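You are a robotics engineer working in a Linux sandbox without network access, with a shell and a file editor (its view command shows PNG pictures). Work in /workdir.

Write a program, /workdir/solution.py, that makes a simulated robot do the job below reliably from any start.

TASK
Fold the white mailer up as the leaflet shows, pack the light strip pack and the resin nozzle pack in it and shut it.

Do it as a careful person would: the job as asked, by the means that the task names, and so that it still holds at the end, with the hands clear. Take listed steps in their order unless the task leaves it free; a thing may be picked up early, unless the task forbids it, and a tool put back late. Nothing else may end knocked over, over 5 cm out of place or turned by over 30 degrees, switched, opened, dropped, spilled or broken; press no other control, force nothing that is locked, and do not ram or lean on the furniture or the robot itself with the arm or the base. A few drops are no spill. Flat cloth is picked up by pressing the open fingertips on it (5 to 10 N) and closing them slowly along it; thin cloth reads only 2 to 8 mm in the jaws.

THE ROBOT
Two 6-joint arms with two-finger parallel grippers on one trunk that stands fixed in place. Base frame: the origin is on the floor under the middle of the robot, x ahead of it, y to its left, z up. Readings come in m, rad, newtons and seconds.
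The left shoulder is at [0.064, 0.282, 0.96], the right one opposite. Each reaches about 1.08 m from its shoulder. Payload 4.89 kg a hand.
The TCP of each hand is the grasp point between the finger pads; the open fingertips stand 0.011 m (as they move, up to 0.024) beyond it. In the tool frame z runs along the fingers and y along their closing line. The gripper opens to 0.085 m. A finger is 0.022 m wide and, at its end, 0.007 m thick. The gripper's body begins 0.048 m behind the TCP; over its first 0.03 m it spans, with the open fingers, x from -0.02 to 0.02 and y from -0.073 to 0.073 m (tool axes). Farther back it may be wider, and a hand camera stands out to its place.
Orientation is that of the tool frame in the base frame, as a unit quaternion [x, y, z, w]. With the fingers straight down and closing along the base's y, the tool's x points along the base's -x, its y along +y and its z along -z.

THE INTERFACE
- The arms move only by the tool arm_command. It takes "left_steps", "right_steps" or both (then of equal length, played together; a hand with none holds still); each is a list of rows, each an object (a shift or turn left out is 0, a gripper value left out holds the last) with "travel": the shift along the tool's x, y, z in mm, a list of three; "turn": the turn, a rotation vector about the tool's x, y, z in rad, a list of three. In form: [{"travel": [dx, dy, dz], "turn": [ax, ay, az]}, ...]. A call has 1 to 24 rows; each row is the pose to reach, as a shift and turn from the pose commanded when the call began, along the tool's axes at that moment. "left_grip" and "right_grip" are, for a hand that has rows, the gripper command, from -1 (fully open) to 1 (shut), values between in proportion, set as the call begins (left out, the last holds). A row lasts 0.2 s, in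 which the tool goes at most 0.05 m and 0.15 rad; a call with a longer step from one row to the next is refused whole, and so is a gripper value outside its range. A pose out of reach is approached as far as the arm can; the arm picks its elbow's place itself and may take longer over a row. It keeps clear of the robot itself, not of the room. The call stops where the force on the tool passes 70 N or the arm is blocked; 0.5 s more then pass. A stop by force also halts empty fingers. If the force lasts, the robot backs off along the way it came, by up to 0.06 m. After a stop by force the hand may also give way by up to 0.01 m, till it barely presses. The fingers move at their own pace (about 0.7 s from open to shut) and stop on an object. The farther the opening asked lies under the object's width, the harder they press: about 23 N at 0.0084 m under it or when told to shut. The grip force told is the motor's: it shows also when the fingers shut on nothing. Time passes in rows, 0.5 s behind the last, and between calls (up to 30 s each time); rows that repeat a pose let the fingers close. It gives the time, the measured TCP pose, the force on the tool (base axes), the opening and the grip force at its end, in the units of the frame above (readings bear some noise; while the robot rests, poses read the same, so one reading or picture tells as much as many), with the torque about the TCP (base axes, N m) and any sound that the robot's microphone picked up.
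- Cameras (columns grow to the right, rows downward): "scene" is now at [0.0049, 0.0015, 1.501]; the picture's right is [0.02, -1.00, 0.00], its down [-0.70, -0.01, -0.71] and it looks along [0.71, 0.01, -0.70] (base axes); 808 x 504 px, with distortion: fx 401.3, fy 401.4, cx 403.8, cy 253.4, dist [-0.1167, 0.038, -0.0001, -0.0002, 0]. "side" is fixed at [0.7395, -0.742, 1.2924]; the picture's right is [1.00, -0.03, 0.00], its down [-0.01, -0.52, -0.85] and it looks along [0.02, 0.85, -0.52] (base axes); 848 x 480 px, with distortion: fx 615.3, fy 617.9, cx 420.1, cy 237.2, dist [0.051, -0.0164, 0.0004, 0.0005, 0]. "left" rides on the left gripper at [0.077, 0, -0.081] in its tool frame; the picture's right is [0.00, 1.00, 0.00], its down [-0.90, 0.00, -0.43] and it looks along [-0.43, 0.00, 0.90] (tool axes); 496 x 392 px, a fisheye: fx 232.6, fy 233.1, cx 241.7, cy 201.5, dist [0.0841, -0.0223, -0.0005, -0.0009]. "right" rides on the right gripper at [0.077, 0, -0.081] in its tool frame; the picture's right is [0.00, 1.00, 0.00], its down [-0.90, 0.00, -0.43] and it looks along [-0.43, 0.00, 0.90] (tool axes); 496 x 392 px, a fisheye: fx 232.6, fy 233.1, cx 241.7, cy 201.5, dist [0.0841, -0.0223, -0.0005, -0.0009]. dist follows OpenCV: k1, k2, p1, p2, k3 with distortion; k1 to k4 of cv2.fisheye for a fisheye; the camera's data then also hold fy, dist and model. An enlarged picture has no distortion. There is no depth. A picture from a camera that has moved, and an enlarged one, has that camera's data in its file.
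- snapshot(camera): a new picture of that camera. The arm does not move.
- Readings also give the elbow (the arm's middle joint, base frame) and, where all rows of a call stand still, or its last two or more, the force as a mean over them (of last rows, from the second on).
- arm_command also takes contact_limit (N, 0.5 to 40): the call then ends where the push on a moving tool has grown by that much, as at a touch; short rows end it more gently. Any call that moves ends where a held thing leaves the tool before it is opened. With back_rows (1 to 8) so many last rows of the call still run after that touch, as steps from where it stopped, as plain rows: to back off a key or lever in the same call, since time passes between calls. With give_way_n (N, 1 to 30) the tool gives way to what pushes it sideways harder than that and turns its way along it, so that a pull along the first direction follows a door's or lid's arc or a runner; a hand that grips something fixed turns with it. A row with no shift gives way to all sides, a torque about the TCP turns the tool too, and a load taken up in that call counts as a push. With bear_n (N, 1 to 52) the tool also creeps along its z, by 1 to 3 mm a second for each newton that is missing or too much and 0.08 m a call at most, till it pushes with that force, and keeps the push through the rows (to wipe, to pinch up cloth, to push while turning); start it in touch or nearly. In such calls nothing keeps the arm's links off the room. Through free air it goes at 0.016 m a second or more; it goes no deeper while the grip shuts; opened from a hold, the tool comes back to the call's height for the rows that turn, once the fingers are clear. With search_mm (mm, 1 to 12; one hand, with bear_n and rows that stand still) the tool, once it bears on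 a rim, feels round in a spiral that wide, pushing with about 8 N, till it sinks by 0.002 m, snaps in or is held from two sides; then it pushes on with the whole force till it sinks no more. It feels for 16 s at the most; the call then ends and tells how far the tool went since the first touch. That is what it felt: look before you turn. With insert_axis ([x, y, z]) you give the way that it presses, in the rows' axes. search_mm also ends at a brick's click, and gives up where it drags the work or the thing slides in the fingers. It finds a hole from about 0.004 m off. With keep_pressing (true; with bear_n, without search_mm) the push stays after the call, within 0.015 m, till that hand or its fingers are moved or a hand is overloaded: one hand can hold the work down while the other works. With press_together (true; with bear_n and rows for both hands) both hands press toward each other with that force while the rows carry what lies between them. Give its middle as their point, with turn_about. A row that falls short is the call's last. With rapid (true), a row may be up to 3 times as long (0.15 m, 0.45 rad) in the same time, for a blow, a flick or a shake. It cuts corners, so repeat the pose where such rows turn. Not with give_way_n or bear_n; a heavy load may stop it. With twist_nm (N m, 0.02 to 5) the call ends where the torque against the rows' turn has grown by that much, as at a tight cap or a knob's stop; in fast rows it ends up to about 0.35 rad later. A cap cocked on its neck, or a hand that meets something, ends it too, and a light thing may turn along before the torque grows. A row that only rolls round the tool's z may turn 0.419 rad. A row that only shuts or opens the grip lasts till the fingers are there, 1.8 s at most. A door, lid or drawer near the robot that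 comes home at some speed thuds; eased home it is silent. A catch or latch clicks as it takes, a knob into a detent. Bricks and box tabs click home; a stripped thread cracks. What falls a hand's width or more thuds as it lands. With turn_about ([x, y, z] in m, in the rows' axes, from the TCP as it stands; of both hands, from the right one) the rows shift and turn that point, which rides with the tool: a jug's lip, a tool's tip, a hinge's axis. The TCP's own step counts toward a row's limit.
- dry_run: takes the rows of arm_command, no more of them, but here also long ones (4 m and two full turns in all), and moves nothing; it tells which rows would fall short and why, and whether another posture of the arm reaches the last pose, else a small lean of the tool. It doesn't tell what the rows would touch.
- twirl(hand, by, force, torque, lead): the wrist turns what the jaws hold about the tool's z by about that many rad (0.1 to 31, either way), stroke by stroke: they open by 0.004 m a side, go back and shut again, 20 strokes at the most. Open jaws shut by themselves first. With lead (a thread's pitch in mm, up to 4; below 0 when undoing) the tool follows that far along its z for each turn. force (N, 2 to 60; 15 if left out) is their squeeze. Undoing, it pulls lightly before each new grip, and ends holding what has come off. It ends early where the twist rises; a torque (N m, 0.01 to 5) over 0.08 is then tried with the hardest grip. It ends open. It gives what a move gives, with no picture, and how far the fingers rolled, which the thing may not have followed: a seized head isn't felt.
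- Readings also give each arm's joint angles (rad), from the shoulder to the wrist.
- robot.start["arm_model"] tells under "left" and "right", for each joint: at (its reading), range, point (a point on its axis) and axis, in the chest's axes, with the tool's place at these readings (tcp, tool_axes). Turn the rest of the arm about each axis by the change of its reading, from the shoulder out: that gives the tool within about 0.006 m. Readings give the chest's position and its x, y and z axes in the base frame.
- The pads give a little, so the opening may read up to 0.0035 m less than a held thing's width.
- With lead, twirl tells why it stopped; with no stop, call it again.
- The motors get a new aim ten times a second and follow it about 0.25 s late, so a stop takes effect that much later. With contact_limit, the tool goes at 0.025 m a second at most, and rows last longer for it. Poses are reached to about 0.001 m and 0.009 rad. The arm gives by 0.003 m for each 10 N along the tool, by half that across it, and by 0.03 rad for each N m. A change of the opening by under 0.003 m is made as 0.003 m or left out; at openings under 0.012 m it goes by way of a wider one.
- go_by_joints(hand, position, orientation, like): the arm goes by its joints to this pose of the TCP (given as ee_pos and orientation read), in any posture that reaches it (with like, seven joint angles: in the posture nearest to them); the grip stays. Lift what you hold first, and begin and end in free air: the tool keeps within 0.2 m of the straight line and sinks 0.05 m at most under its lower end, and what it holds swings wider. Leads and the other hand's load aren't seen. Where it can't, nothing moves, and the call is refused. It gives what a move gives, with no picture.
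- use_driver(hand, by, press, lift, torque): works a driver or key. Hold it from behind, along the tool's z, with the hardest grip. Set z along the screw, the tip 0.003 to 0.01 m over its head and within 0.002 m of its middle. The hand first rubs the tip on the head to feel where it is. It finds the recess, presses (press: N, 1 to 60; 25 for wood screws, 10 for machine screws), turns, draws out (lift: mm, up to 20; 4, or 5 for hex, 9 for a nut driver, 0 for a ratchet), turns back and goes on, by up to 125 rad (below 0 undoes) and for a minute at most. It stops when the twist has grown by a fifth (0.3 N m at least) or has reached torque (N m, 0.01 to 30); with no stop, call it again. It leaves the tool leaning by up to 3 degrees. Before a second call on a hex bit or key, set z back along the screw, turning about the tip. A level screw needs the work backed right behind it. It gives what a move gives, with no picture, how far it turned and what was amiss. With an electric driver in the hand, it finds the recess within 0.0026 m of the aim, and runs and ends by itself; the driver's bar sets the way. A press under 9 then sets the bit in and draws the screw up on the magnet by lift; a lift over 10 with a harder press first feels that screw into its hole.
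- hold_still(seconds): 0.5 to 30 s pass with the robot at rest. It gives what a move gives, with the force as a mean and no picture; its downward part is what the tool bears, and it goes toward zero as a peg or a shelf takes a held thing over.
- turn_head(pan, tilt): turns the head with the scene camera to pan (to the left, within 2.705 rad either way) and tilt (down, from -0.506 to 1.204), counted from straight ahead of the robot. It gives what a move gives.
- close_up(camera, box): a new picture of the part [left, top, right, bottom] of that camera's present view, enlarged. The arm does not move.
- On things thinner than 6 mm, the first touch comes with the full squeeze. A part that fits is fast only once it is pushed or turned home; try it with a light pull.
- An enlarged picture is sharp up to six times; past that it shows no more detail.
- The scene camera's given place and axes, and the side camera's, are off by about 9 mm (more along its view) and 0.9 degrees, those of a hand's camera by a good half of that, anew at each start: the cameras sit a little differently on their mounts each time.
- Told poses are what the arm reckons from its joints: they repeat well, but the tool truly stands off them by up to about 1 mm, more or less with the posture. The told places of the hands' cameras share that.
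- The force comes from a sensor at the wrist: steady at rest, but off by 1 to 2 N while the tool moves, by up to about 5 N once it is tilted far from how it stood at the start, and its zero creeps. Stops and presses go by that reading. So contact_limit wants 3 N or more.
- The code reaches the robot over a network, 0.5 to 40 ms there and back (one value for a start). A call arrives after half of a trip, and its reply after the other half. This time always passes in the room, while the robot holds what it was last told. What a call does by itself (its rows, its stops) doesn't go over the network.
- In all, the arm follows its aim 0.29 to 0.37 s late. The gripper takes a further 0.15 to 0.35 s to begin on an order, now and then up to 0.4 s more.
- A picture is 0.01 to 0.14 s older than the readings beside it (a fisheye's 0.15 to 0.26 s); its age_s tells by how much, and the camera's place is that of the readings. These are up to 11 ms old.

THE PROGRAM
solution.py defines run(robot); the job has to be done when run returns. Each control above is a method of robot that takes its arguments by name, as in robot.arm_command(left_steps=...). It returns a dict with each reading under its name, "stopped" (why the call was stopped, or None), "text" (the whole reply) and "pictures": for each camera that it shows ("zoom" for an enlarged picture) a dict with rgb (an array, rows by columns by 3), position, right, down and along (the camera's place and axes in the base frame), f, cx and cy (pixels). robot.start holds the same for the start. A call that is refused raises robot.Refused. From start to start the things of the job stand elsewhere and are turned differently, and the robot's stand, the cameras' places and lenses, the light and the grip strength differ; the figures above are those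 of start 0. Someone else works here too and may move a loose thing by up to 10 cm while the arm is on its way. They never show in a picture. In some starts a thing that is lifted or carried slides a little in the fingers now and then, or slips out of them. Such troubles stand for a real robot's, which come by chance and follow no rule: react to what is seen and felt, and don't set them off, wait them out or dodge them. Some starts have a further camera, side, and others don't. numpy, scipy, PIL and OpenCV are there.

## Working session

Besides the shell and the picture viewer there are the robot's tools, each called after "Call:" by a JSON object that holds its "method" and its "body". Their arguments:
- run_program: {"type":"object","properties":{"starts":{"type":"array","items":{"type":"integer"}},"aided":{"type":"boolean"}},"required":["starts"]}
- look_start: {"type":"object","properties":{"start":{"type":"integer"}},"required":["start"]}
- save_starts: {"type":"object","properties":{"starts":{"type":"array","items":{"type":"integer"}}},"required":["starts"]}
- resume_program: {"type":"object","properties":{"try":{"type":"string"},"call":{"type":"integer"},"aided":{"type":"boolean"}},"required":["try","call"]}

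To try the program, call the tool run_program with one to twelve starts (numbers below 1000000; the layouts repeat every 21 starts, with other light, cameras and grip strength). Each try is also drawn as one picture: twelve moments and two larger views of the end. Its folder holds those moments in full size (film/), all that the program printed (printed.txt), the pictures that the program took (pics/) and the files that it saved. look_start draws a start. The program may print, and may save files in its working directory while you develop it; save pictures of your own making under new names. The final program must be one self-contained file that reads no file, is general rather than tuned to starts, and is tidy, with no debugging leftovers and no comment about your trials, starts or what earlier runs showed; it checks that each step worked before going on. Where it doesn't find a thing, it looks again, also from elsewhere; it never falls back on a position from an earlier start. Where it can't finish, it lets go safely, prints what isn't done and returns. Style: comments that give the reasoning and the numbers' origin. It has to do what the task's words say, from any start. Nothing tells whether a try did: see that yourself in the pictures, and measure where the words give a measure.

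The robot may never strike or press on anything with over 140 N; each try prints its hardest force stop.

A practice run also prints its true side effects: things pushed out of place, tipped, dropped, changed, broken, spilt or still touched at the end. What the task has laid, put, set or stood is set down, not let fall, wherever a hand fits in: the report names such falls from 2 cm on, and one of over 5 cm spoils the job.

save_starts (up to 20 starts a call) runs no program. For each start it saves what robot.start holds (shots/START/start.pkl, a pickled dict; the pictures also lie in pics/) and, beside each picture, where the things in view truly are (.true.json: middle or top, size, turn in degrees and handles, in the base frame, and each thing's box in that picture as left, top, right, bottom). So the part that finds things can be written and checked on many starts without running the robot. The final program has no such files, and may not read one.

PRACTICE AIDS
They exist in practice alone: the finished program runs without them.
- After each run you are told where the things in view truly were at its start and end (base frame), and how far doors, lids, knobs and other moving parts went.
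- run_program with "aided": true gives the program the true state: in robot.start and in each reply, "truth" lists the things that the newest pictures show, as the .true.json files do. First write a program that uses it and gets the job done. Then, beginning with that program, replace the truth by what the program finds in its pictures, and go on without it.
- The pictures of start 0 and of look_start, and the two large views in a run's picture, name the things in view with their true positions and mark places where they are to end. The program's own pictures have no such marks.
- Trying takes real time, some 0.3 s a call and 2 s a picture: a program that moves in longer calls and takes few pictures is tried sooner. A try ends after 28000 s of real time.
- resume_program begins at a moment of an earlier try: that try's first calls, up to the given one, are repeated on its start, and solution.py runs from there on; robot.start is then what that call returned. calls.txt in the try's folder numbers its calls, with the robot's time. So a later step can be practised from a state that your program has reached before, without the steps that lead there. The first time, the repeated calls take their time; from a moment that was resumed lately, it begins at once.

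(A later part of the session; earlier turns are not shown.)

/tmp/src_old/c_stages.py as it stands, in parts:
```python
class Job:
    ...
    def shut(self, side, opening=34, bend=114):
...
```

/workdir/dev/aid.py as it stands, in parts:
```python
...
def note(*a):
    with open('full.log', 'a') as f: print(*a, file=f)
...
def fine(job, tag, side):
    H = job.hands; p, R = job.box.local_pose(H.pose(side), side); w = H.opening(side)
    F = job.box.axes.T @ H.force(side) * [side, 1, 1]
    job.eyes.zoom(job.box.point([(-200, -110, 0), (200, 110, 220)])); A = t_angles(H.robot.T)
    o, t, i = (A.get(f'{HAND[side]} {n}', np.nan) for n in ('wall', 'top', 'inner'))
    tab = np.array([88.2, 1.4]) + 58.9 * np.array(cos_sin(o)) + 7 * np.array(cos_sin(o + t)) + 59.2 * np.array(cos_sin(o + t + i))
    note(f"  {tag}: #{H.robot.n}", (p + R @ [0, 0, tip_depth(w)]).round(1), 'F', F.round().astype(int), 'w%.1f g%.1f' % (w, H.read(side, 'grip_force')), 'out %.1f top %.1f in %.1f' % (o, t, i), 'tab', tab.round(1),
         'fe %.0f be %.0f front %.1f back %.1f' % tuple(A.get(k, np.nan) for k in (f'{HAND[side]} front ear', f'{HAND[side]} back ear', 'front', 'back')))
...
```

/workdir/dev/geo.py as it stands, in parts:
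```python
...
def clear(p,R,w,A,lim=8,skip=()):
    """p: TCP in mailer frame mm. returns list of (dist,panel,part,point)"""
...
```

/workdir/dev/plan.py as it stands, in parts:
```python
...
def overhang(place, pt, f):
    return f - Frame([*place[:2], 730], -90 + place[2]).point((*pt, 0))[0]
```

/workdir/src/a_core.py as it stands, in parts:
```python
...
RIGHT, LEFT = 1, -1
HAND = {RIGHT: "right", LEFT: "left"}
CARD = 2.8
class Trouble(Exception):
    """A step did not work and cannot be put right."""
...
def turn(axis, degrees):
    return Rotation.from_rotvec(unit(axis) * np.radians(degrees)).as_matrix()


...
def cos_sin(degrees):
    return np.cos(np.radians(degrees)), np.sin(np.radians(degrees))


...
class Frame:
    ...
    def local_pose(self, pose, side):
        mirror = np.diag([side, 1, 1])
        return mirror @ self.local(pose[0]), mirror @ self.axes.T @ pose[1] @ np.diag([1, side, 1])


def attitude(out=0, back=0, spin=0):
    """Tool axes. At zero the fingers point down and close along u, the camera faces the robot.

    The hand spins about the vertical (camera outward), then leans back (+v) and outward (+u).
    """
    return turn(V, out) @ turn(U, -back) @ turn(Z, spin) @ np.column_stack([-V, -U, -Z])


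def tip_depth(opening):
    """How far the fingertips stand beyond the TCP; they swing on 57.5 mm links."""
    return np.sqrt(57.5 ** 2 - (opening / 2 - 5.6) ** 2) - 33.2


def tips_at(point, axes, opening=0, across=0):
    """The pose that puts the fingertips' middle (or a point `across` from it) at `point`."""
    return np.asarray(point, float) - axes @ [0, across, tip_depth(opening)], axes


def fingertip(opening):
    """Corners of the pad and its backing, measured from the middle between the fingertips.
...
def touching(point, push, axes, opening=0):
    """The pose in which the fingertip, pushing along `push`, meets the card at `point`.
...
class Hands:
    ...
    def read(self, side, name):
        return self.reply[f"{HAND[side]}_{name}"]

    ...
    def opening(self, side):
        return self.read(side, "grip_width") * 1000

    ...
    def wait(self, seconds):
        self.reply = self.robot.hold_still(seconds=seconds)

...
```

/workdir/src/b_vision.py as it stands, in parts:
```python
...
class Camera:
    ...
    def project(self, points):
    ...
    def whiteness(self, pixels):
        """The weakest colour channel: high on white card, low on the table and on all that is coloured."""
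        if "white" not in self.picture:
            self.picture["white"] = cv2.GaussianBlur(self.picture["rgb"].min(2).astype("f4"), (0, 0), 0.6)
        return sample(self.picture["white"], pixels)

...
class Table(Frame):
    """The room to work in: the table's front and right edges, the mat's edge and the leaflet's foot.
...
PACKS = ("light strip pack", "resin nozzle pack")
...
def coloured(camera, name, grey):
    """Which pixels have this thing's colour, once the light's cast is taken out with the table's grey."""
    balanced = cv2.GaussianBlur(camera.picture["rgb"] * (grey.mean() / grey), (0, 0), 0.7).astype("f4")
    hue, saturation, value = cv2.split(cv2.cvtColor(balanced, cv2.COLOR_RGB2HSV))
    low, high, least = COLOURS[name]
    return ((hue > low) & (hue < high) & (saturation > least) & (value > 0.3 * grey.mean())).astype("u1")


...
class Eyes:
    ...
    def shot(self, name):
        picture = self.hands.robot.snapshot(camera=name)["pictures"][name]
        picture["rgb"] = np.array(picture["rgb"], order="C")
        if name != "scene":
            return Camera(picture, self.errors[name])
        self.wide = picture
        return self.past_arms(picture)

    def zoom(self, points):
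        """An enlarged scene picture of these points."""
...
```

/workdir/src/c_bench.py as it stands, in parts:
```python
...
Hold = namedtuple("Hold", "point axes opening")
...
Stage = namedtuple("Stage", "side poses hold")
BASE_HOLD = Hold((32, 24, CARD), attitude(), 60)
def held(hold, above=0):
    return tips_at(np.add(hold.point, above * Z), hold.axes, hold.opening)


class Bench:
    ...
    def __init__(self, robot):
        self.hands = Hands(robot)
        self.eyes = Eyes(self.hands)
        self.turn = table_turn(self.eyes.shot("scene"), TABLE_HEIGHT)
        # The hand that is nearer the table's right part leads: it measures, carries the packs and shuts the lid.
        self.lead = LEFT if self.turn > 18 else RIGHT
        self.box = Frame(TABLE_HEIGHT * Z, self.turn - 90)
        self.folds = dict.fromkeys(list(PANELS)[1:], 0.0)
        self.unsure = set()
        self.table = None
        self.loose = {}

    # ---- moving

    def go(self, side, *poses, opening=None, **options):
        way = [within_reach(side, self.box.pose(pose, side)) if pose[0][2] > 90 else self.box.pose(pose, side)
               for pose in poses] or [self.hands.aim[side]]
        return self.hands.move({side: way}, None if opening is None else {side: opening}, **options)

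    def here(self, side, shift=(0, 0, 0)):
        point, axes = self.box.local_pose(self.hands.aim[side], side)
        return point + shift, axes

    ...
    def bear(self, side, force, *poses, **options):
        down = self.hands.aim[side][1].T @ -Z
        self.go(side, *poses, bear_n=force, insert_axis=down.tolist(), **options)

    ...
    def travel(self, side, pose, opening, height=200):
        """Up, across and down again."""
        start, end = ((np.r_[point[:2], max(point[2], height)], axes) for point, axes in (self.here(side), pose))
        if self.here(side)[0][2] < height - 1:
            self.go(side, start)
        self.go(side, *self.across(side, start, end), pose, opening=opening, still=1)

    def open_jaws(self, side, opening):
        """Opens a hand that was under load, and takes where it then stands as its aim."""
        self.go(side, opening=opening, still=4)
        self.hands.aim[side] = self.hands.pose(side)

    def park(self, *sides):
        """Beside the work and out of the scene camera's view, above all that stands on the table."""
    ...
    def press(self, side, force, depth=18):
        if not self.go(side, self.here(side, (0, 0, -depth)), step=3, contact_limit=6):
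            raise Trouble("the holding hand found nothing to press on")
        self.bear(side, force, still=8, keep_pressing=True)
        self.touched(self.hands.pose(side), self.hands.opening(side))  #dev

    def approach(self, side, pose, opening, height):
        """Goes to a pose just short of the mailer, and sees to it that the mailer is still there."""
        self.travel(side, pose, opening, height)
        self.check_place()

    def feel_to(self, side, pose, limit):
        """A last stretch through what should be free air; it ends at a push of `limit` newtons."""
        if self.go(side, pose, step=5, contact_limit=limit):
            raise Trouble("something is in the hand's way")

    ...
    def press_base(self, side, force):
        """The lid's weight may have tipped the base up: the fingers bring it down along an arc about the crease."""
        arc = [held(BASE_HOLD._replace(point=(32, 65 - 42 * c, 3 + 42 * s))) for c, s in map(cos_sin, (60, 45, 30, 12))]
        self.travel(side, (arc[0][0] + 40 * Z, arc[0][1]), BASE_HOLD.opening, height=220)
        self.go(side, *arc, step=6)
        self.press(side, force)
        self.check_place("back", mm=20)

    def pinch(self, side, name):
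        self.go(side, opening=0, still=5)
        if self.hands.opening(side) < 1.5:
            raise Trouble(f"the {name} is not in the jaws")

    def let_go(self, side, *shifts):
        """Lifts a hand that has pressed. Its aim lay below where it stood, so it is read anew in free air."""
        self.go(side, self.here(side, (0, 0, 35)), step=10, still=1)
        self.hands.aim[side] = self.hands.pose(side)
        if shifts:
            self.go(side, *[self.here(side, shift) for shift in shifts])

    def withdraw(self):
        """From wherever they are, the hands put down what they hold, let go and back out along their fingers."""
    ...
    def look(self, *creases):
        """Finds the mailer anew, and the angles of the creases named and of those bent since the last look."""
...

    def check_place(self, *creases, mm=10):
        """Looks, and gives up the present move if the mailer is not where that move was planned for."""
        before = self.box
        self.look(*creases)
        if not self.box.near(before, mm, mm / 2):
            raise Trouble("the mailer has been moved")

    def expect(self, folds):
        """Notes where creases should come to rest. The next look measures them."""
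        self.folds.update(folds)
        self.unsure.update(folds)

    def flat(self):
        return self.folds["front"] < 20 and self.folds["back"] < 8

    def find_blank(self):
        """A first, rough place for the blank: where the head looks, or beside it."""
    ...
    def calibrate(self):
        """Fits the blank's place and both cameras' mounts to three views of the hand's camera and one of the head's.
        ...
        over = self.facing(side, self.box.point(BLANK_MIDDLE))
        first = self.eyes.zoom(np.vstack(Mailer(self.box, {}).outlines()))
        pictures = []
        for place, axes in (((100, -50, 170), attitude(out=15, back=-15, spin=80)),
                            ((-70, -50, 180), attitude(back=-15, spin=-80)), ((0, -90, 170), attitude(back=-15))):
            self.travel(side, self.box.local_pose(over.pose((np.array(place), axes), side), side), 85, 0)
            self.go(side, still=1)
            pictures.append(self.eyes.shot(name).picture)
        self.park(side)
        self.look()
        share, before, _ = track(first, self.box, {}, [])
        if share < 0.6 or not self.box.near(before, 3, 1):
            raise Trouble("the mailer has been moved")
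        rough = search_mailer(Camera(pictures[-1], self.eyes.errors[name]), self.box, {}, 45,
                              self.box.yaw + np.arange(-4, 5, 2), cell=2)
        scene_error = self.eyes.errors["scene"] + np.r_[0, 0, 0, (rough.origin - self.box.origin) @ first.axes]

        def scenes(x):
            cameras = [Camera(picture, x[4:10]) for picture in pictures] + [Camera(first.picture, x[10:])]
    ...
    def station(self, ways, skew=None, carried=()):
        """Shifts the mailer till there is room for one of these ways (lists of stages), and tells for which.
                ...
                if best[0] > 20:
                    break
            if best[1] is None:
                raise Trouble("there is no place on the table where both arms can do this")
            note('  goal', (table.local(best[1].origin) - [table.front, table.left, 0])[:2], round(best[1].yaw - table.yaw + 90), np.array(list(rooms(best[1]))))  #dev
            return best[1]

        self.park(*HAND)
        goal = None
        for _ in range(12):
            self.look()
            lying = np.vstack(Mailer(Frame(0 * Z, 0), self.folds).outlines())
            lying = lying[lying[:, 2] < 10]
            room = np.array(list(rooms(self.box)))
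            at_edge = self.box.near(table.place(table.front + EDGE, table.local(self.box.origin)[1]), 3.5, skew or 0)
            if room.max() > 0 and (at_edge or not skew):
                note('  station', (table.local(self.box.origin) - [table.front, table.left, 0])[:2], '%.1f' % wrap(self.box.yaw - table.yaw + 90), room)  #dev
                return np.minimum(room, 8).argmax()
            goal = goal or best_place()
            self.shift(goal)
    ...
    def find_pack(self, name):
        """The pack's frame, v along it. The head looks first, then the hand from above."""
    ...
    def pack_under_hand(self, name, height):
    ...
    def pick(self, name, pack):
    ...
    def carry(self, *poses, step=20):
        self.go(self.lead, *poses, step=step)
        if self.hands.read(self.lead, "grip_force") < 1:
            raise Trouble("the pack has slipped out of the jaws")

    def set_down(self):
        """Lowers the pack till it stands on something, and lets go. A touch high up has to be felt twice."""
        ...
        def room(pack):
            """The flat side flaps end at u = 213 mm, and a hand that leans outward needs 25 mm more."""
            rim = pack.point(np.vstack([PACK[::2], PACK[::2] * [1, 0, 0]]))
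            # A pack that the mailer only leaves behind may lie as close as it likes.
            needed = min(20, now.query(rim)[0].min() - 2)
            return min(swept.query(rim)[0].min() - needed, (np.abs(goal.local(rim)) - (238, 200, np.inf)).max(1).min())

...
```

```bash
cd /workdir; sed -n 1,140p /tmp/src070/c_bench.py | grep -v '^\s*$' | sed -n 15,125p; grep -n "duster" /tmp/src070/c_bench.py
```

```text
        self.box = SQUARE
        self.folds = dict.fromkeys(list(PANELS)[1:], 0.0)
        self.unsure = set()
        self.table = None
    # ---- moving
    def go(self, side, *poses, opening=None, **options):
        way = [self.box.pose(pose, side) for pose in poses] or [self.hands.aim[side]]
        return self.hands.move({side: way}, None if opening is None else {side: opening}, **options)
    def here(self, side, shift=(0, 0, 0)):
        point, axes = self.box.local_pose(self.hands.aim[side], side)
        return point + shift, axes
    def short_of(self, side, pose):
        return np.linalg.norm(self.box.local_pose(self.hands.pose(side), side)[0] - pose[0])
    def over(self, side, place, height):
        """The pose with the fingertips this high over a place on the table (base frame), the hand facing ahead."""
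        frame = Frame([*place[:2], self.box.origin[2]], -90)
        return self.box.local_pose(frame.pose(tips_at(height * Z, attitude(back=-15), 40), side), side)
    def bear(self, side, force, *poses, **options):
        down = self.hands.aim[side][1].T @ -Z
        self.go(side, *poses, bear_n=force, insert_axis=down.tolist(), **options)
    def travel(self, side, pose, opening, height=200):
        """Up, across and down again."""
        start = self.here(side)
        way = [(np.array([p[0], p[1], max(p[2], height)]), r) for p, r in (start, pose)]
        if start[0][2] < height - 1:
            self.go(side, way[0])
        # The wrist cannot turn through its back: a wide turn goes by way of the camera facing the robot.
        if np.linalg.norm(rotvec(start[1].T @ pose[1])) > np.radians(120):
            way.insert(1, ((way[0][0] + way[1][0]) / 2, self.over(side, Z, 0)[1]))
        self.go(side, *way[1:], pose, opening=opening, still=1)
    def open_jaws(self, side, opening):
        """Opens a hand that was under load, and takes where it then stands as its aim."""
        self.go(side, opening=opening, still=4)
        self.hands.aim[side] = self.hands.pose(side)
    def park(self, *sides):
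        """Beside the work and out of the scene camera's view, above all that stands on the table."""
        ways = {side: [SQUARE.pose((np.array([490, 540, 990]), attitude()), side)] for side in sides}
        self.hands.move({side: way for side, way in ways.items()
                         if np.linalg.norm(way[0][0] - self.hands.aim[side][0]) > 2})
    def press(self, side, force, depth=18):
        if not self.go(side, self.here(side, (0, 0, -depth)), step=3, contact_limit=6):
            raise Trouble("the holding hand found nothing to press on")
        self.bear(side, force, still=8, keep_pressing=True)
        self.touched(self.hands.pose(side), self.hands.opening(side))  #dev
    def approach(self, side, pose, opening, height):
        """Goes to a pose just short of the mailer, and sees to it that the mailer is still there."""
        self.travel(side, pose, opening, height)
        self.check_place()
    def feel_to(self, side, pose, limit):
        """A last stretch through what should be free air; it ends at a push of `limit` newtons."""
        if self.go(side, pose, step=5, contact_limit=limit):
            raise Trouble("something is in the hand's way")
    def hold(self, side, u, v, axes, opening, force, height=150):
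        """Presses the card on the table with both fingertips, and keeps pressing."""
        self.approach(side, tips_at((u, v, 75), axes, opening), opening, height)
        self.feel_to(side, tips_at((u, v, 12), axes, opening), 12)
        self.press(side, force)
        self.check_place()
    def pinch(self, side, name):
        self.go(side, opening=0, still=5)
        if self.hands.opening(side) < 1.5:
            raise Trouble(f"the {name} is not in the jaws")
    def let_go(self, side, *shifts):
        """Lifts a hand that has pressed. Its aim lay below where it stood, so it is read anew in free air."""
        self.go(side, self.here(side, (0, 0, 35)), step=10, still=1)
        self.hands.aim[side] = self.hands.pose(side)
        if shifts:
            self.go(side, *[self.here(side, shift) for shift in shifts])
    def withdraw(self):
        """From wherever they are, the hands put down what they hold, let go and back out along their fingers."""
        hands = self.hands
        hands.aim = {side: hands.pose(side) for side in HAND}
        if hands.carrying and hands.read(RIGHT, "grip_force") > 1:
            with suppress(Trouble):
                point, axes = self.here(RIGHT)
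                if not self.flat() and point[0] < 170:
                    # From over the box, the pack goes back to the table beside it.
                    self.carry(*[(np.array([u, point[1], z]), axes) for u, z in ((point[0], 110), (235, 110), (235, 55))])
                self.set_down()
        hands.carrying = False
        # The hand that holds the card down goes last, or the other would push the mailer away.
        for side in sorted(HAND, key=lambda side: hands.force(side)[2]):
            with suppress(Trouble):
                self.open_jaws(side, min(hands.opening(side) + 16, 85))
                point, axes = self.here(side)
                if point[0] < 400:
                    point = point - 70 * axes[:, 2]
                    self.go(side, (point, axes), (np.r_[point[:2], max(point[2], 200)], axes), step=20)
        with suppress(Trouble):
            self.park(*HAND)
            hands.wait(0.5)
        hands.aim = {side: hands.pose(side) for side in HAND}
    # ---- looking
    def look(self, *creases):
        """Finds the mailer anew, and the angles of the creases named and of those bent since the last look."""
        creases = [crease for crease in self.folds if crease in creases or crease in self.unsure]
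        # Taken end for end, the flat blank still fits 70 % of its edges; a wrong place of the box fits 40 %.
        enough = 0.8 if self.flat() else 0.68
        box, results = self.box, []
        for reach, swing in ((0, 0), (150, 45), (200, 180)):
289:    def duster_on_blank(self):
290:        """If the duster lies on the flat blank: a place beside the blank where it can be held."""
295:        cloth = sample(coloured(camera, "duster", self.eyes.greys["scene"]), pixels) * camera.shows(pixels)
318:            duster = self.duster_on_blank() if len(ways[0]) > 2 else None
319:            if duster is not None:
320:                # The duster would come along: it is held in its place while the blank is drawn out.
321:                self.travel(LEFT, self.over(LEFT, duster, 45), 30)
```

```bash
cd /workdir; cat > src/d_job.py <<'EOF'


# ------------------------------------------------------------------------------------------------
# The ways of the fingertips. Places follow from the mailer's shape above: the end walls stand at
# v = -54 and 54, the ears hinge at u = 84.8, the side walls at 88.2, the rim is 60.6 high, and the
# upright lid's tuck flap hinges at 164.9. The hands lean so that linkage and camera clear the card,
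# the table's edge and the other hand.

LID_HINGE = np.array([0, 54, 60.6])
LOW = attitude(out=30, back=-35)

# Where there is a choice, the later holds lean farther, for an arm that is short of reach or of room.
BACK_HOLD = Hold((40, 90, CARD), attitude(out=10, spin=90), 24)
FLAP_HOLDS = (Hold((182, 12, CARD), attitude(out=5, spin=90), 50), Hold((182, 12, CARD), attitude(out=28, spin=90), 50),
              Hold((178, -5, CARD), attitude(back=-25), 40))
FLOOR_HOLDS = Hold((46, -3, CARD), attitude(out=11, spin=90), 24), Hold((12, 22, CARD), attitude(back=-25), 40)
WALL_HOLD = Hold((91, -3, 62), attitude(out=32, spin=90), 70)
TUCK_HOLDS = (Hold((20, 54, 183), attitude(back=-5, spin=90), 0),
              Hold((40, 54, 183), attitude(out=25, back=-5, spin=90), 0))
# Leaning 38 degrees, the palm meets the 62 mm high wall before the fingertips meet the base.
LOCK_HOLD = Hold((84.7, 18, 8), attitude(back=-38), 12)
EAR_TIPS = Hold((86, 8, 22), attitude(back=-33), 0)
# The hand's lean (out, back) under the flat side flap, and at the upright one.
FLAP_LEANS = ((30, -35), (30, -35)), ((-10, -35), (20, -25))
# In the box, the hand leans 15 degrees to clear the lid.
IN_BOX = attitude(back=-15)
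WHOLE_BOX = list(product((-85, 85), (-50, 50), [0]))


def under_edge(u, edge, axes=LOW):
    """Two poses that bring the shut fingers under card that overhangs the table up to v = edge."""
    return [touching(np.array([u, edge + v, -24]), Z, axes) for v in (-20, 12)]


def under_base(angle):
    """Under the flat front wall, with the base turned up about the back wall's crease."""
    c, s = cos_sin(angle)
    return touching(np.array([35, 54 - 152 * c, 1.4 + 152 * s]), s * V + c * Z, LOW)


def on_front(angle):
    c, s = cos_sin(angle)
    return touching(np.array([35, -54 - 45 * c, 1.4 + 45 * s]), s * V + c * Z,
                    attitude(out=30, back=np.interp(angle, (30, 130), (-35, -15))))


def on_back(angle, u=50):
    """The fingers start under the lid's far end, where the gap is widest, and slide down toward the wall."""
    c, s = cos_sin(angle)
    radius = np.interp(angle, (45, 85, 130), (180, 145, 70))
    return touching(np.array([u, 54 + radius * c, 1.4 + radius * s]), -s * V + c * Z,
                    attitude(out=np.interp(angle, (110, 145), (58, 35)),
                             back=np.interp(angle, (30, 70, 100), (-10, 22, 10))))


def on_ear(end, angle):
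    c, s = cos_sin(angle)
    radius = np.interp(angle, (70, 110), (42, 36))
    if end < 0:
        axes = attitude(out=np.interp(angle, (0, 90, 140), (15, 25, 20)),
                        back=np.interp(angle, (0, 90, 140), (-15, -5, 5)))
    else:
        axes = attitude(out=np.interp(angle, (40, 90, 140), (45, 32, 20)),
                        back=np.interp(angle, (0, 40, 90, 140), (12, 8, -7, -17)))
    point, axes = touching(np.array([84.8 + radius * c, end * (54 - radius * s), 10]), -s * U - end * c * V, axes)
    # A push high up would fold the wall instead of the ear: the fingertip runs 3 mm over the card.
    lowest = (point + axes @ [0, 0, tip_depth(0)] + fingertip(0) @ axes.T)[:, 2].min()
    return point + Z * (CARD + 3.2 - lowest), axes


def under_flap(lean, angle):
    """Under the part of the side flap that overhangs the table."""
    c, s = cos_sin(angle)
    (out, last_out), (back, last_back) = zip(*lean)
    return touching(np.array([88.2 + 90 * c, np.interp(angle, (20, 60), (-38, -25)), 1.4 + 90 * s]), -s * U + c * Z,
                    attitude(np.interp(angle, (20, 93), (out, last_out)), np.interp(angle, (50, 93), (back, last_back))))


def on_flap(angle):
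    """The inboard finger of the open hand rolls the flap up and over; the other comes to stand outside it.

    `angle` counts on from the outer wall's 90 degrees through both top creases.
    """
    outer, roll = min(angle, 90), max(angle - 90, 0)
    place = np.array([88.2, 10, 1.4])
    for length, slope in ((58.9, outer), (7, outer + roll / 2),
                          (np.interp(roll, (0, 90, 120, 135), (36, 30, 35, 44)), outer + roll)):
        c, s = cos_sin(slope)
        place = place + length * np.array([c, 0, s])
    out = np.interp(angle, (40, 90, 135, 180, 210, 225), (55, 50, 40, 25, 15, 8))
    return touching(place, -s * U + c * Z, attitude(out=out, back=-38), 40)


def inside_lid(angle):
    """On the lid's inner face, `angle` up from lying flat behind the box."""
    c, s = cos_sin(angle)
    return touching(LID_HINGE + [50, 85 * c, 85 * s], s * V - c * Z, attitude(out=25, back=-25))


def on_wing(angle):
    c, s = cos_sin(angle)
    axes = turn(Z, np.interp(angle, (0, 90, 150), (15, -15, -45))) @ attitude(out=65)
    return touching(np.array([77.1 + 36 * c, 54 - 36 * s, 118]), -s * U - c * V, axes)


def on_lid(pose, angle):
    """A pose written for the upright lid, carried along as the lid closes by `angle`."""
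    swing = turn(U, angle)
    return LID_HINGE + swing @ (pose[0] - LID_HINGE), swing @ pose[1]


def tuck_bent(top, angle):
    """The pinching hand tips forward about the crease; the lid leans back 20 degrees to keep the wrist clear."""
    swing = turn(U, angle)
    return on_lid(tips_at((20, 54, 164.9) + swing @ (18 * Z), swing @ TUCK_HOLDS[0].axes), -20 * angle / top)


def on_tuck(lid, tuck, lean, radius=34):
    """The front finger of the hand, open by 34 mm, on the tuck flap's outer face."""
    c, s = cos_sin(lid + tuck)
    hinge = LID_HINGE + turn(U, lid) @ (104.3 * Z)
    return touching(hinge + radius * np.array([0, -s, c]), np.array([0, -c, -s]), attitude(back=lean, spin=90), 34)


def astride(lid):
    """One fingertip on the tuck flap and one on the lid: the corner between them cannot open.

    Held at 114 degrees, the flap passes inside the front wall.
    """
    point, axes = on_tuck(lid, 114, min(0, 38 - lid), 30)
    outside, along_tuck = turn(U, lid) @ V, turn(U, lid + 114) @ Z
    rear = point + axes @ [0, -17, tip_depth(34)]
    gap = (rear - LID_HINGE) @ outside - CARD / 2
    return point - along_tuck * gap / (along_tuck @ outside), axes


def on_top(angle, lean):
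    """The rear finger on the lid, 73 mm from its hinge, and the front one 34 mm nearer the edge."""
    rear = LID_HINGE + turn(U, angle) @ [0, CARD / 2, 73.4]
    return tips_at(rear, attitude(back=lean, spin=90), 34, -17)


# ------------------------------------------------------------------------------------------------
# The job

# A crease of this card springs back by about 60 degrees from the farthest that it was bent (by
# half, if that was less than 120), and by less when it is held there for ten seconds.
SPRING_BACK = 60


class Job(Bench):
    def __init__(self, robot):
        super().__init__(robot)
        self.clicks_before = {}

    def fold(self, crease, bend, top, least, limit):
        """Bends a crease to `top` degrees, and on toward `limit` if it then rests at under `least`."""
        for _ in range(3):
            if self.folds[crease] >= least:
                return
            self.expect({crease: max(top - SPRING_BACK, top / 2)})
            bend(top)
            self.look()
            top = min(top + least + 4 - self.folds[crease], limit)
        if self.folds[crease] < least - 5:
            raise Trouble(f"the {crease} does not stay folded")

    def reach_under(self, side, poses):
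        self.travel(side, poses[0], 0)
        self.go(side, poses[1], step=15)

    # ---- leaflet, picture 1: the blank lies flat, the lid away from the robot

    def lay_out(self):
        self.park(*HAND)
        if self.table is None:
            self.find_blank()
            self.calibrate()
            self.table = Table(self.eyes.shot("scene"), self.box)
        self.end_wall_station()
        # The folding happens here and near here, so this is where the cameras have to be exact.
        self.calibrate()

    # ---- picture 2: front and back wall

    def end_wall_station(self):
        """Brings the front wall over the table's edge, and tells by which hold on a flap the back wall is folded."""
        lead, under = self.lead, under_edge(35, -113)
        front = [Stage(-lead, under + [under_base(40), under_base(75)], BACK_HOLD),
                 Stage(-lead, under + [on_front(70), on_front(150)], BASE_HOLD)]
        back = [on_back(16, 120), *map(on_back, (16, 45, 70, 100, 150))]
        ways = [front + [Stage(-lead, [held(hold)], BASE_HOLD), Stage(lead, back, hold)] for hold in FLAP_HOLDS]
        return FLAP_HOLDS[self.station(ways, lambda: 2.6 * (self.folds["front"] < 75))]

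    def end_walls(self):
        lead, hold = self.lead, self.end_wall_station()
        if self.folds["back"] < 22 and self.folds["front"] < 20:
            self.crease_back()
        if self.folds["back"] < 60:
            self.press_base(lead, 28)
            self.fold("front", self.front_wall, 146, 80, 153)
            self.hold(-lead, hold, 30)
            self.let_go(lead, (0, 0, 60), (100, 0, 100))
        else:
            self.hold(-lead, hold, 30)
        self.look()
        # Past 151 degrees the lid would strike the front wall.
        self.fold("back", self.back_wall, 145, 80, 151)
        self.let_go(-lead, (30, 0, 100))

    def crease_back(self):
        """No finger gets under the lid while it lies flat. So the back wall is held down and the overhanging
        front is lifted by 75 degrees: laid down again, the blank keeps its lid 30 degrees up."""
        side = -self.lead
        self.hold(self.lead, BACK_HOLD, 20)
        self.reach_under(side, under_edge(35, -113))
        self.expect({"back": 31})
        self.go(side, *map(under_base, np.linspace(0, 75, 12)), step=12, still=5)
        self.log('base up', side)  #dev
        self.go(side, *map(under_base, np.linspace(75, 20, 6)), step=20)
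        self.go(side, self.here(side, (0, -45, 0)))
        self.let_go(self.lead, (0, 0, 140))

    def front_wall(self, top):
        side = -self.lead
        self.reach_under(side, under_edge(35, -113))
        self.go(side, *map(on_front, np.linspace(0, 130, 14)), step=8, still=2)
        self.overbend(side, on_front, -1, top)
        self.go(side, self.here(side, (20, -30, 30)), self.here(side, (150, -30, 100)))

    def back_wall(self, top):
        side = self.lead
        self.travel(side, on_back(16, 120), 0)
        self.go(side, on_back(16), step=20)
        self.go(side, *map(on_back, np.linspace(16, 130, 20)), step=12, still=2)
        self.overbend(side, on_back, 1, top)
        self.go(side, self.here(side, (130, 0, 20)))

    def overbend(self, side, push, end, top):
        """Bends a wall on from 130 degrees until the fingertip, as measured, holds it at `top`.

        From 130 degrees on the ears meet the flaps and push back, and the arm gives under that load.
        """
        asked = 130
        for _ in range(5):
            point, axes = self.box.local_pose(self.hands.pose(side), side)
            corners = point + axes @ [0, 0, tip_depth(0)] + fingertip(0) @ axes.T
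            outward, up = end * corners[:, 1] - 54, corners[:, 2] - 1.4
            reached = np.degrees(np.arctan2(up, outward) + 1.4 / np.hypot(up, outward)).max()
            if reached > top - 0.7 or np.linalg.norm(self.hands.force(side)) > 30:
                break
            way = np.linspace(asked, asked + (top - reached) * 1.2, 4)
            self.go(side, *map(push, way[1:]), step=3, still=3)
            asked = way[-1]
        self.log('over %.1f %.1f' % (asked, reached), side)  #dev
        self.hands.wait(12)
        self.go(side, *map(push, np.linspace(asked, 70, 14)), step=15)

    # ---- picture 3: the four ears

    def ears(self, side):
        poses = [on_ear(end, angle) for end in (1, -1) for angle in (-48, 0, 90, 150)]
        self.hold(-side, FLAP_HOLDS[self.station([[Stage(side, poses, hold)] for hold in FLAP_HOLDS])], 30)
        self.look("front", "back")
        for end, name in ((1, "back"), (-1, "front")):
            # From 65 degrees on, the rising side wall pushes an ear the rest of the way.
            self.fold(f"{HAND[side]} {name} ear", partial(self.ear, side, partial(on_ear, end)), 150, 65, 165)
        self.let_go(-side, (30, 0, 100))

    def ear(self, side, push, top):
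        # Overbending the wall leaves its ears up to 25 degrees bent back; the fingers come down behind that.
        self.swing(side, push, -48, top, (50, 0, 30), 130)
        self.hands.wait(5)
        self.go(side, *map(push, np.linspace(top, 60, 8)), step=8)
        self.go(side, self.here(side, (60, 0, 50)))

    def swing(self, side, push, start, top, offset, height):
        """Comes in by way of `offset`, and takes a small flap round from behind `start` degrees to `top`."""
        point, axes = push(start)
        self.travel(side, (point + offset, axes), 0, height)
        self.go(side, (point, axes), step=20)
        self.go(side, *map(push, np.linspace(start, 90, 10)), step=6)
        self.go(side, *map(push, np.linspace(90, top, 6)), step=5, still=3)

    # ---- pictures 4 and 5: the side walls go up, roll in over the ears and lock in the base

    def locked(self, side):
        """The tabs cannot be seen in their slots, but they click as they go home."""
        return self.hands.clicks > self.clicks_before.get(side, np.inf)

    def raise_side(self, side):
        """At 43 degrees there is room for the open hand between the flap and the table."""
        def lift(top):
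            push = partial(under_flap, lean)
            self.reach_under(side, under_edge(178, -50, push(0)[1]))
            self.go(side, *map(push, np.linspace(0, 50, 6)), step=10)
            self.go(side, *map(push, np.linspace(50, top, 6)), step=6, still=10)
            self.log('side up', side)  #dev
            self.go(side, *map(push, np.linspace(top, 33, 6)), step=15)
            self.go(side, self.here(side, (40, -50, 0)))

        choices = list(zip(FLAP_LEANS, FLOOR_HOLDS)) + list(product(FLAP_LEANS, [WALL_HOLD] * self.locked(-side)))
        ways = [[Stage(side, under_edge(178, -50, attitude(*lean[0]))
                       + [under_flap(lean, angle) for angle in (30, 60, 96)], hold)] for lean, hold in choices]
        # The finger goes under the flap at u = 178, where each degree of skew takes 3 mm of the overhang.
        lean, hold = choices[self.station(ways, lambda: 1.5)]
        self.hold(-side, hold, 24)
        self.fold(f"{HAND[side]} wall", lift, 93, 43, 100)
        self.let_go(-side, (0, 0, 60), (130, -20, 110))

    def side_wall(self, side):
        wall = f"{HAND[side]} wall"
        if not self.locked(side):
            self.park(*HAND)
            self.look()
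            if self.folds[wall] < 38:
                self.raise_side(side)
            holds = [FLOOR_HOLDS[0]] + [WALL_HOLD] * self.locked(-side)
            roll = [*map(on_flap, (39, 90, 135, 180, 225)), held(LOCK_HOLD)]
            helping = [Stage(-side, [held(EAR_TIPS), inside_lid(108), inside_lid(53)], LOCK_HOLD)]
            ways = [[Stage(side, roll, hold)] + helping * (not self.locked(-side)) for hold in holds]
            self.hold(-side, holds[self.station(ways, carried=[85 * U, -85 * U])], 24)
            self.roll_side(side)
            self.lock(side)
        self.folds.update({f"{HAND[side]} {name}": 90 for name in ("top", "inner", "front ear", "back ear")})
        self.expect({wall: 90, "front": 88, "back": 86})
        self.park(*HAND)
        self.look()
        if not self.locked(side) or self.folds[wall] < 80:
            raise Trouble(f"the {wall} has not locked")

    def roll_side(self, side):
        point, axes = on_flap(39)
        self.travel(side, (point + [30, 0, 15], axes), 40, height=170)
        self.go(side, (point, axes), step=20)
        self.unsure.add(f"{HAND[side]} wall")
        self.go(side, *map(on_flap, np.r_[np.linspace(39, 90, 5), np.linspace(90, 225, 13)]), step=7, still=2)
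        self.fine('rolled', side)  #dev

    def lock(self, side):
        """The jaws draw the inner wall upright, and the palm presses the top strip till the tabs click."""
        self.clicks_before[side] = self.hands.clicks
        axes = LOCK_HOLD.axes
        # The inner finger keeps its place behind the card while the hand moves to the wall's middle, u = 84.7.
        self.go(side, tips_at((69.6, 18, 20), axes, 40), step=4, still=2)
        self.go(side, tips_at((79, 18, 19), axes, 22), opening=22, step=3, still=2)
        self.go(side, held(LOCK_HOLD, 14), opening=12, step=3, still=4)
        self.go(side, self.here(side, (0, 0, -15)), step=2, contact_limit=6)
        self.fine('touch', side)  #dev
        self.clamp(side)
        self.bear(side, 25, still=14, keep_pressing=True)
        self.fine('bear', side)  #dev
        self.let_go(-side, (0, 0, 60), (130, -20, 110))
        if not self.locked(side) and not self.locked(-side):
            self.square_walls(-side)
        if self.locked(side) and not self.locked(-side):
            self.lid_back(-side)
        for force in (32, 40, 46):
            if not self.locked(side):
                self.bear(side, 5, opening=13, still=8)
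                self.clamp(side)
                self.bear(side, force, still=20)
                self.fine('bear', side)  #dev
            if not self.locked(side):
                # Tabs that were drawn too far spring back across their slots.
                self.bear(side, force, opening=13, still=20)
                self.fine('open', side)  #dev
        self.unclamp(side)

    def clamp(self, side):
        """The tabs stand over their slots once the jaws read under 10 mm. A harder grip would only brake the press."""
        asked = 8.7
        for _ in range(4):
            self.go(side, opening=asked, still=7)
            if self.locked(side) or self.hands.opening(side) < 10:
                return
            asked -= self.hands.opening(side) - 9.2

    def square_walls(self, side):
        """End walls that lean outward lift their ears' tips, and these keep the top strip from going down.
        The free hand pinches the two tips on its own side and brings them down: that squares both walls."""
        self.travel(side, tips_at(EAR_TIPS.point + 3 * U, EAR_TIPS.axes, 36), 36, height=130)
        self.go(side, held(EAR_TIPS), opening=0, step=2, still=5)
        self.go(side, self.here(side, (0, 0, -17)), step=1, contact_limit=12)
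        self.fine('ears down', -side)  #dev
        self.unclamp(side)
        self.fine('ears off', -side)  #dev

    def unclamp(self, side):
        self.open_jaws(side, 36)
        self.let_go(side)
        point = np.r_[self.here(side)[0][:2], 130]
        self.go(side, (point, IN_BOX), (point + [110, 0, 20], IN_BOX), step=25)

    def lid_back(self, side):
        """Bends the lid till it rests 10 degrees back, clear of the other flap and of the hands over the box."""
        point, axes = inside_lid(108)
        self.travel(side, (point, axes), 0, height=170)
        self.expect({"lid": -10})
        self.go(side, *map(inside_lid, np.linspace(108, 53, 7)), step=10, still=10)
        self.log('lid back', side)  #dev
        self.go(side, inside_lid(85), (point, axes), (point + [120, -30, 20], axes))

    # ---- the packs go in side by side

    def packed(self, name):
        """Whether the head sees the pack's colour through the box's mouth; a pack inside fills a tenth of it."""
        mouth = self.box.point([(-76, -50, 61), (76, -50, 61), (76, 50, 61), (-76, 50, 61)])
        camera = self.eyes.zoom(mouth)
        inside = np.zeros(camera.picture["rgb"].shape[:2], "u1")
        cv2.fillConvexPoly(inside, camera.project(mouth).astype("i4"), 1)
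        share = (coloured(camera, name, self.eyes.greys["scene"]) & inside).sum() / inside.sum()
        note('  share', name, round(share, 3))  #dev
        return share > 0.04

    def pack_in(self, name):
        side = self.lead
        # The packs lie on the table's right part: they come in over the box's right wall.
        stops = [tips_at((side * u, -8, z), IN_BOX, 48) for u, z in ((235, 34), (175, 34), (175, 88))]
        self.station([[Stage(side, stops + [tips_at((u, 5, 9), IN_BOX) for u in (-24, 19)], None)]],
                     carried=WHOLE_BOX + [(235, -8, 0)])
        if not self.packed(name):
            second = any(self.packed(other) for other in PACKS if other != name)
            if second:
                self.nudge()
            self.pick(name, self.find_pack(name))
            point, axes = self.here(side)
            # Low over the table, so that a slip does no harm: round the lid's wing, and up only beside the wall.
            self.carry((np.array([side * max(side * point[0], 235), *point[1:]]), axes), *stops[:2])
            self.pack_under_hand(name, self.box.origin[2] + 25)  #dev
            self.look()
            # The linkage is 122 mm wide at the rim's height, the mouth 160: the hand has 20 mm to either side.
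            u = -20 if second else 19
            self.carry(self.here(side, (0, 0, 54)), tips_at((u, -8, 88), IN_BOX, 48), tips_at((u, 3, 84), IN_BOX, 48))
            self.feel_to(side, tips_at((u, 5, 42), IN_BOX, 48), 6)
            self.set_down()
            self.pack_under_hand(name, self.box.origin[2] + CARD)  #dev
            self.go(side, tips_at((235, -8, 110), IN_BOX))
            self.park(side)
            self.look()
            if not self.packed(name):
                raise Trouble(f"the {name} is not in the box")
        self.loose.pop(name, None)

    def nudge(self):
        """The open hand fits only into the middle of the box, so the first pack is pushed aside.

        It ends at u = 70, short of where the lid's wing comes down.
        """
        side = self.lead
        self.approach(side, tips_at((-24, -5, 80), IN_BOX), 0, 120)
        if not self.go(side, tips_at((-24, 5, 32), IN_BOX), tips_at((-24, 5, 9), IN_BOX), step=4, contact_limit=5):
            self.go(side, tips_at((10, 5, 9), IN_BOX), step=4, still=2, contact_limit=8)
        self.go(side, self.here(side, (-4, 0, 3)), self.here(side, (-4, 0, 80)), step=15)
        self.go(side, tips_at((235, -8, 110), IN_BOX))
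        self.park(side)

    # ---- picture 6: the lid's wings and its tuck flap

    def hold_tuck(self, side, hold):
        """Pinches the tuck flap, stands the lid upright and presses it on the back wall: that holds lid and box."""
        lid = self.folds["back"] + self.folds["lid"] - 90
        way = [(on_lid(held(hold), angle)[0], hold.axes) for angle in np.linspace(lid, 0, 4)]
        self.approach(side, (way[0][0] + [0, 6, 45], hold.axes), 70, way[0][0][2] + 45)
        self.feel_to(side, way[0], 6)
        self.pinch(side, "tuck flap")
        self.expect({"lid": -2, "tuck": 4})
        self.go(side, *way, step=8)
        self.bear(side, 12, still=6, keep_pressing=True)
        self.look()

    def wings(self, side):
        def bend(top):
            self.swing(side, on_wing, -40, top, (60, 10, 20), 170)
            self.hands.wait(10)
            self.go(side, *map(on_wing, np.linspace(top, 65, 8)), step=8)
            self.go(side, self.here(side, (70, -10, 20)))

        ways = [[Stage(side, [*map(on_wing, (-40, 0, 90, 160))], hold)] for hold in TUCK_HOLDS]
        self.hold_tuck(-side, TUCK_HOLDS[self.station(ways, carried=WHOLE_BOX)])
        # A wing that rests at under 80 degrees would come down on the side wall.
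        self.fold(f"{HAND[side]} wing", bend, 152, 80, 165)
        self.open_jaws(-side, 50)
        self.let_go(-side, (0, 0, 25), (170, -60, 35))
        self.expect({"lid": -5, "tuck": 0})

    def bend_tuck(self, top):
        side, pose = self.lead, partial(tuck_bent, top)
        self.hold_tuck(side, TUCK_HOLDS[0])
        self.hands.aim[side] = self.hands.pose(side)
        self.expect({"lid": -9, "tuck": top / 2})
        self.go(side, *map(pose, np.linspace(0, top, 12)), step=15)
        self.log('tuck bent', side)  #dev
        self.hands.wait(10)
        self.go(side, *map(pose, np.linspace(top, top - 55, 6)), step=15)
        self.open_jaws(side, 24)
        point, axes = self.here(side)
        self.go(side, (point - 50 * axes[:, 2], axes), step=15)
        self.go(side, self.here(side, (150, 0, 20)))

    # ---- picture 7: shut

    def close(self):
        side = self.lead
        if self.folds["lid"] < 45:
            poses = [on_lid(held(TUCK_HOLDS[0]), -20), *[tuck_bent(108, angle) for angle in (0, 54, 108)],
                     on_tuck(-8, 15, -8), *map(astride, (8, 38, 68)), on_top(93, 5)]
            self.station([[Stage(side, poses, WALL_HOLD)]], carried=WHOLE_BOX)
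            self.hold(-side, WALL_HOLD, 25, height=130)
            # Half a right angle is enough for a fingertip to take the tuck flap from above.
            self.fold("tuck", self.bend_tuck, 102, 35, 108)
            self.tuck_in()
            self.let_go(-side, (120, 0, 80))
        else:
            self.look()
            self.travel(side, on_top(50, 0), 34)
            self.go(side, on_top(72, 0), on_top(86, 5), step=5)
        # The lid comes to lie on the ears and the front wall at 92 degrees. Held there, its crease sets.
        self.go(side, on_top(93, 5), step=2, contact_limit=15, still=2)
        self.log('lid home', side)  #dev
        self.hands.wait(10)
        self.go(side, self.here(side, (0, 0, 25)), step=5)
        self.go(side, self.here(side, (200, 0, 100)))
        self.park(*HAND)
        self.hands.wait(10)
        self.look()
        if not self.lid_is_down():
            raise Trouble("the lid is not shut")

    def tuck_in(self):
        side = self.lead
        way = [on_tuck(*row) for row in np.linspace((-8, 15, -8), (8, 114, 0), 10)]
        self.travel(side, way[0], 34, height=240)
        self.expect({"lid": 0, "tuck": 55})
        self.go(side, *way, step=6)
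        self.go(side, *map(astride, np.linspace(8, 68, 13)), step=6, still=2)
        self.log('lid 68', side)  #dev
        # At 68 degrees the flap's edge is 10 mm below the rim. The front finger lifts off, the rear one goes on.
        self.go(side, *[on_top(*pair) for pair in np.linspace((68, -30), (72, 0), 5)], step=5, still=2)
        self.go(side, *[on_top(*pair) for pair in np.linspace((72, 0), (86, 5), 4)], step=5, still=2)
        self.folds.update({"lid": 90, "tuck": 90})
        self.unsure.clear()

    def lid_is_down(self):
        """A lid that stands 4 degrees open shows the shaded tuck flap where its own front strip should be."""
        strips = self.box.point([[(u, v, 62) for u in range(-60, 61, 10)] for v in (0, -45)])
        camera = self.eyes.zoom(np.vstack(strips))
        middle, front = np.median(camera.whiteness(camera.project(strips)), axis=1)
        note('  lid', middle, front)  #dev
        return front > 0.88 * middle and not any(map(self.packed, PACKS))

    def steps(self):
        def both(name, step, first):
            return [(name.format(HAND[side]), partial(step, side)) for side in (first, -first)]

        return [("lay the blank at the table's edge", self.lay_out),
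                ("fold the front and back walls", self.end_walls),
                *both("fold the {} ears", self.ears, RIGHT),
                *both("fold and lock the {} wall", self.side_wall, -self.lead),
                *[(f"pack the {name}", partial(self.pack_in, name)) for name in PACKS],
                *both("fold the lid's {} wing", self.wings, RIGHT),
                ("shut the lid", self.close)]


def run(robot):
    """Each step begins by looking and skips what is done, so after a trouble it is simply tried again."""
    job = Job(robot)
    steps, troubles = job.steps(), 0
    steps = job.resumed(steps)  #dev
    while steps:
        name, step = steps[0]
        try:
            job.begins(name)  #dev
            step()
            steps, troubles = steps[1:], 0
        except Trouble as trouble:
            troubles += 1
            print(f"While trying to {name}: {trouble}.")
            job.troubled()  #dev
            job.withdraw()
            if troubles > 3:
                print("Not done:", "; ".join(name for name, _ in steps))
                return
    print("The mailer is folded, packed and shut.")
EOF
python3 - <<'EOF'
import re
p='/workdir/src/d_job.py'; s=open(p).read()
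s=s.replace('''        return FLAP_HOLDS[self.station(ways, lambda: 2.6 * (self.folds["front"] < 75))]
''','''        self.survey()
        return FLAP_HOLDS[self.station(ways, skew=2.6 if self.folds["front"] < 75 else None)]
''')
s=s.replace("self.station(ways, lambda: 1.5)","self.station(ways, skew=1.5)")
s=s.replace('''            self.park(*HAND)
            self.look()
            if self.folds[wall] < 38:''','''            self.survey()
            if self.folds[wall] < 38:''')
s=s.replace('''        self.park(*HAND)
        self.look()
        if not self.locked(side) or''','''        self.survey()
        if not self.locked(side) or''')
s=s.replace('''            self.park(side)
            self.look()
            if not self.packed(name):''','''            self.survey()
            if not self.packed(name):''')
open(p,'w').write(s)
p='/workdir/src/c_bench.py'; s=open(p).read()
s=s.replace('''    def check_place(self''','''    def survey(self):
        """A look with both hands out of the way, unless the last one was such a look and nothing has moved since."""
        self.park(*HAND)
        if self.surveyed is not self.hands.reply:
            self.look()
            self.surveyed = self.hands.reply

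    def check_place(self''')
s=s.replace('''        self.loose = {}

''','''        self.loose = {}
        self.surveyed = None

''',1)
s=s.replace('''        self.park(*HAND)
        goal = None
        for _ in range(12):
            self.look()
''','''        goal = None
        for _ in range(12):
            self.survey()
''')
open(p,'w').write(s)
EOF
grep -n "self.park" src/*.py
```

```text
src/c_bench.py:163:            self.park(*HAND)
src/c_bench.py:199:        self.park(*HAND)
src/c_bench.py:250:        self.park(side)
src/c_bench.py:363:        self.park(side)
src/c_bench.py:418:        self.park(side)
src/c_bench.py:544:                self.park(self.lead)
src/d_job.py:175:        self.park(*HAND)
src/d_job.py:454:        self.park(side)
src/d_job.py:522:        self.park(*HAND)
```

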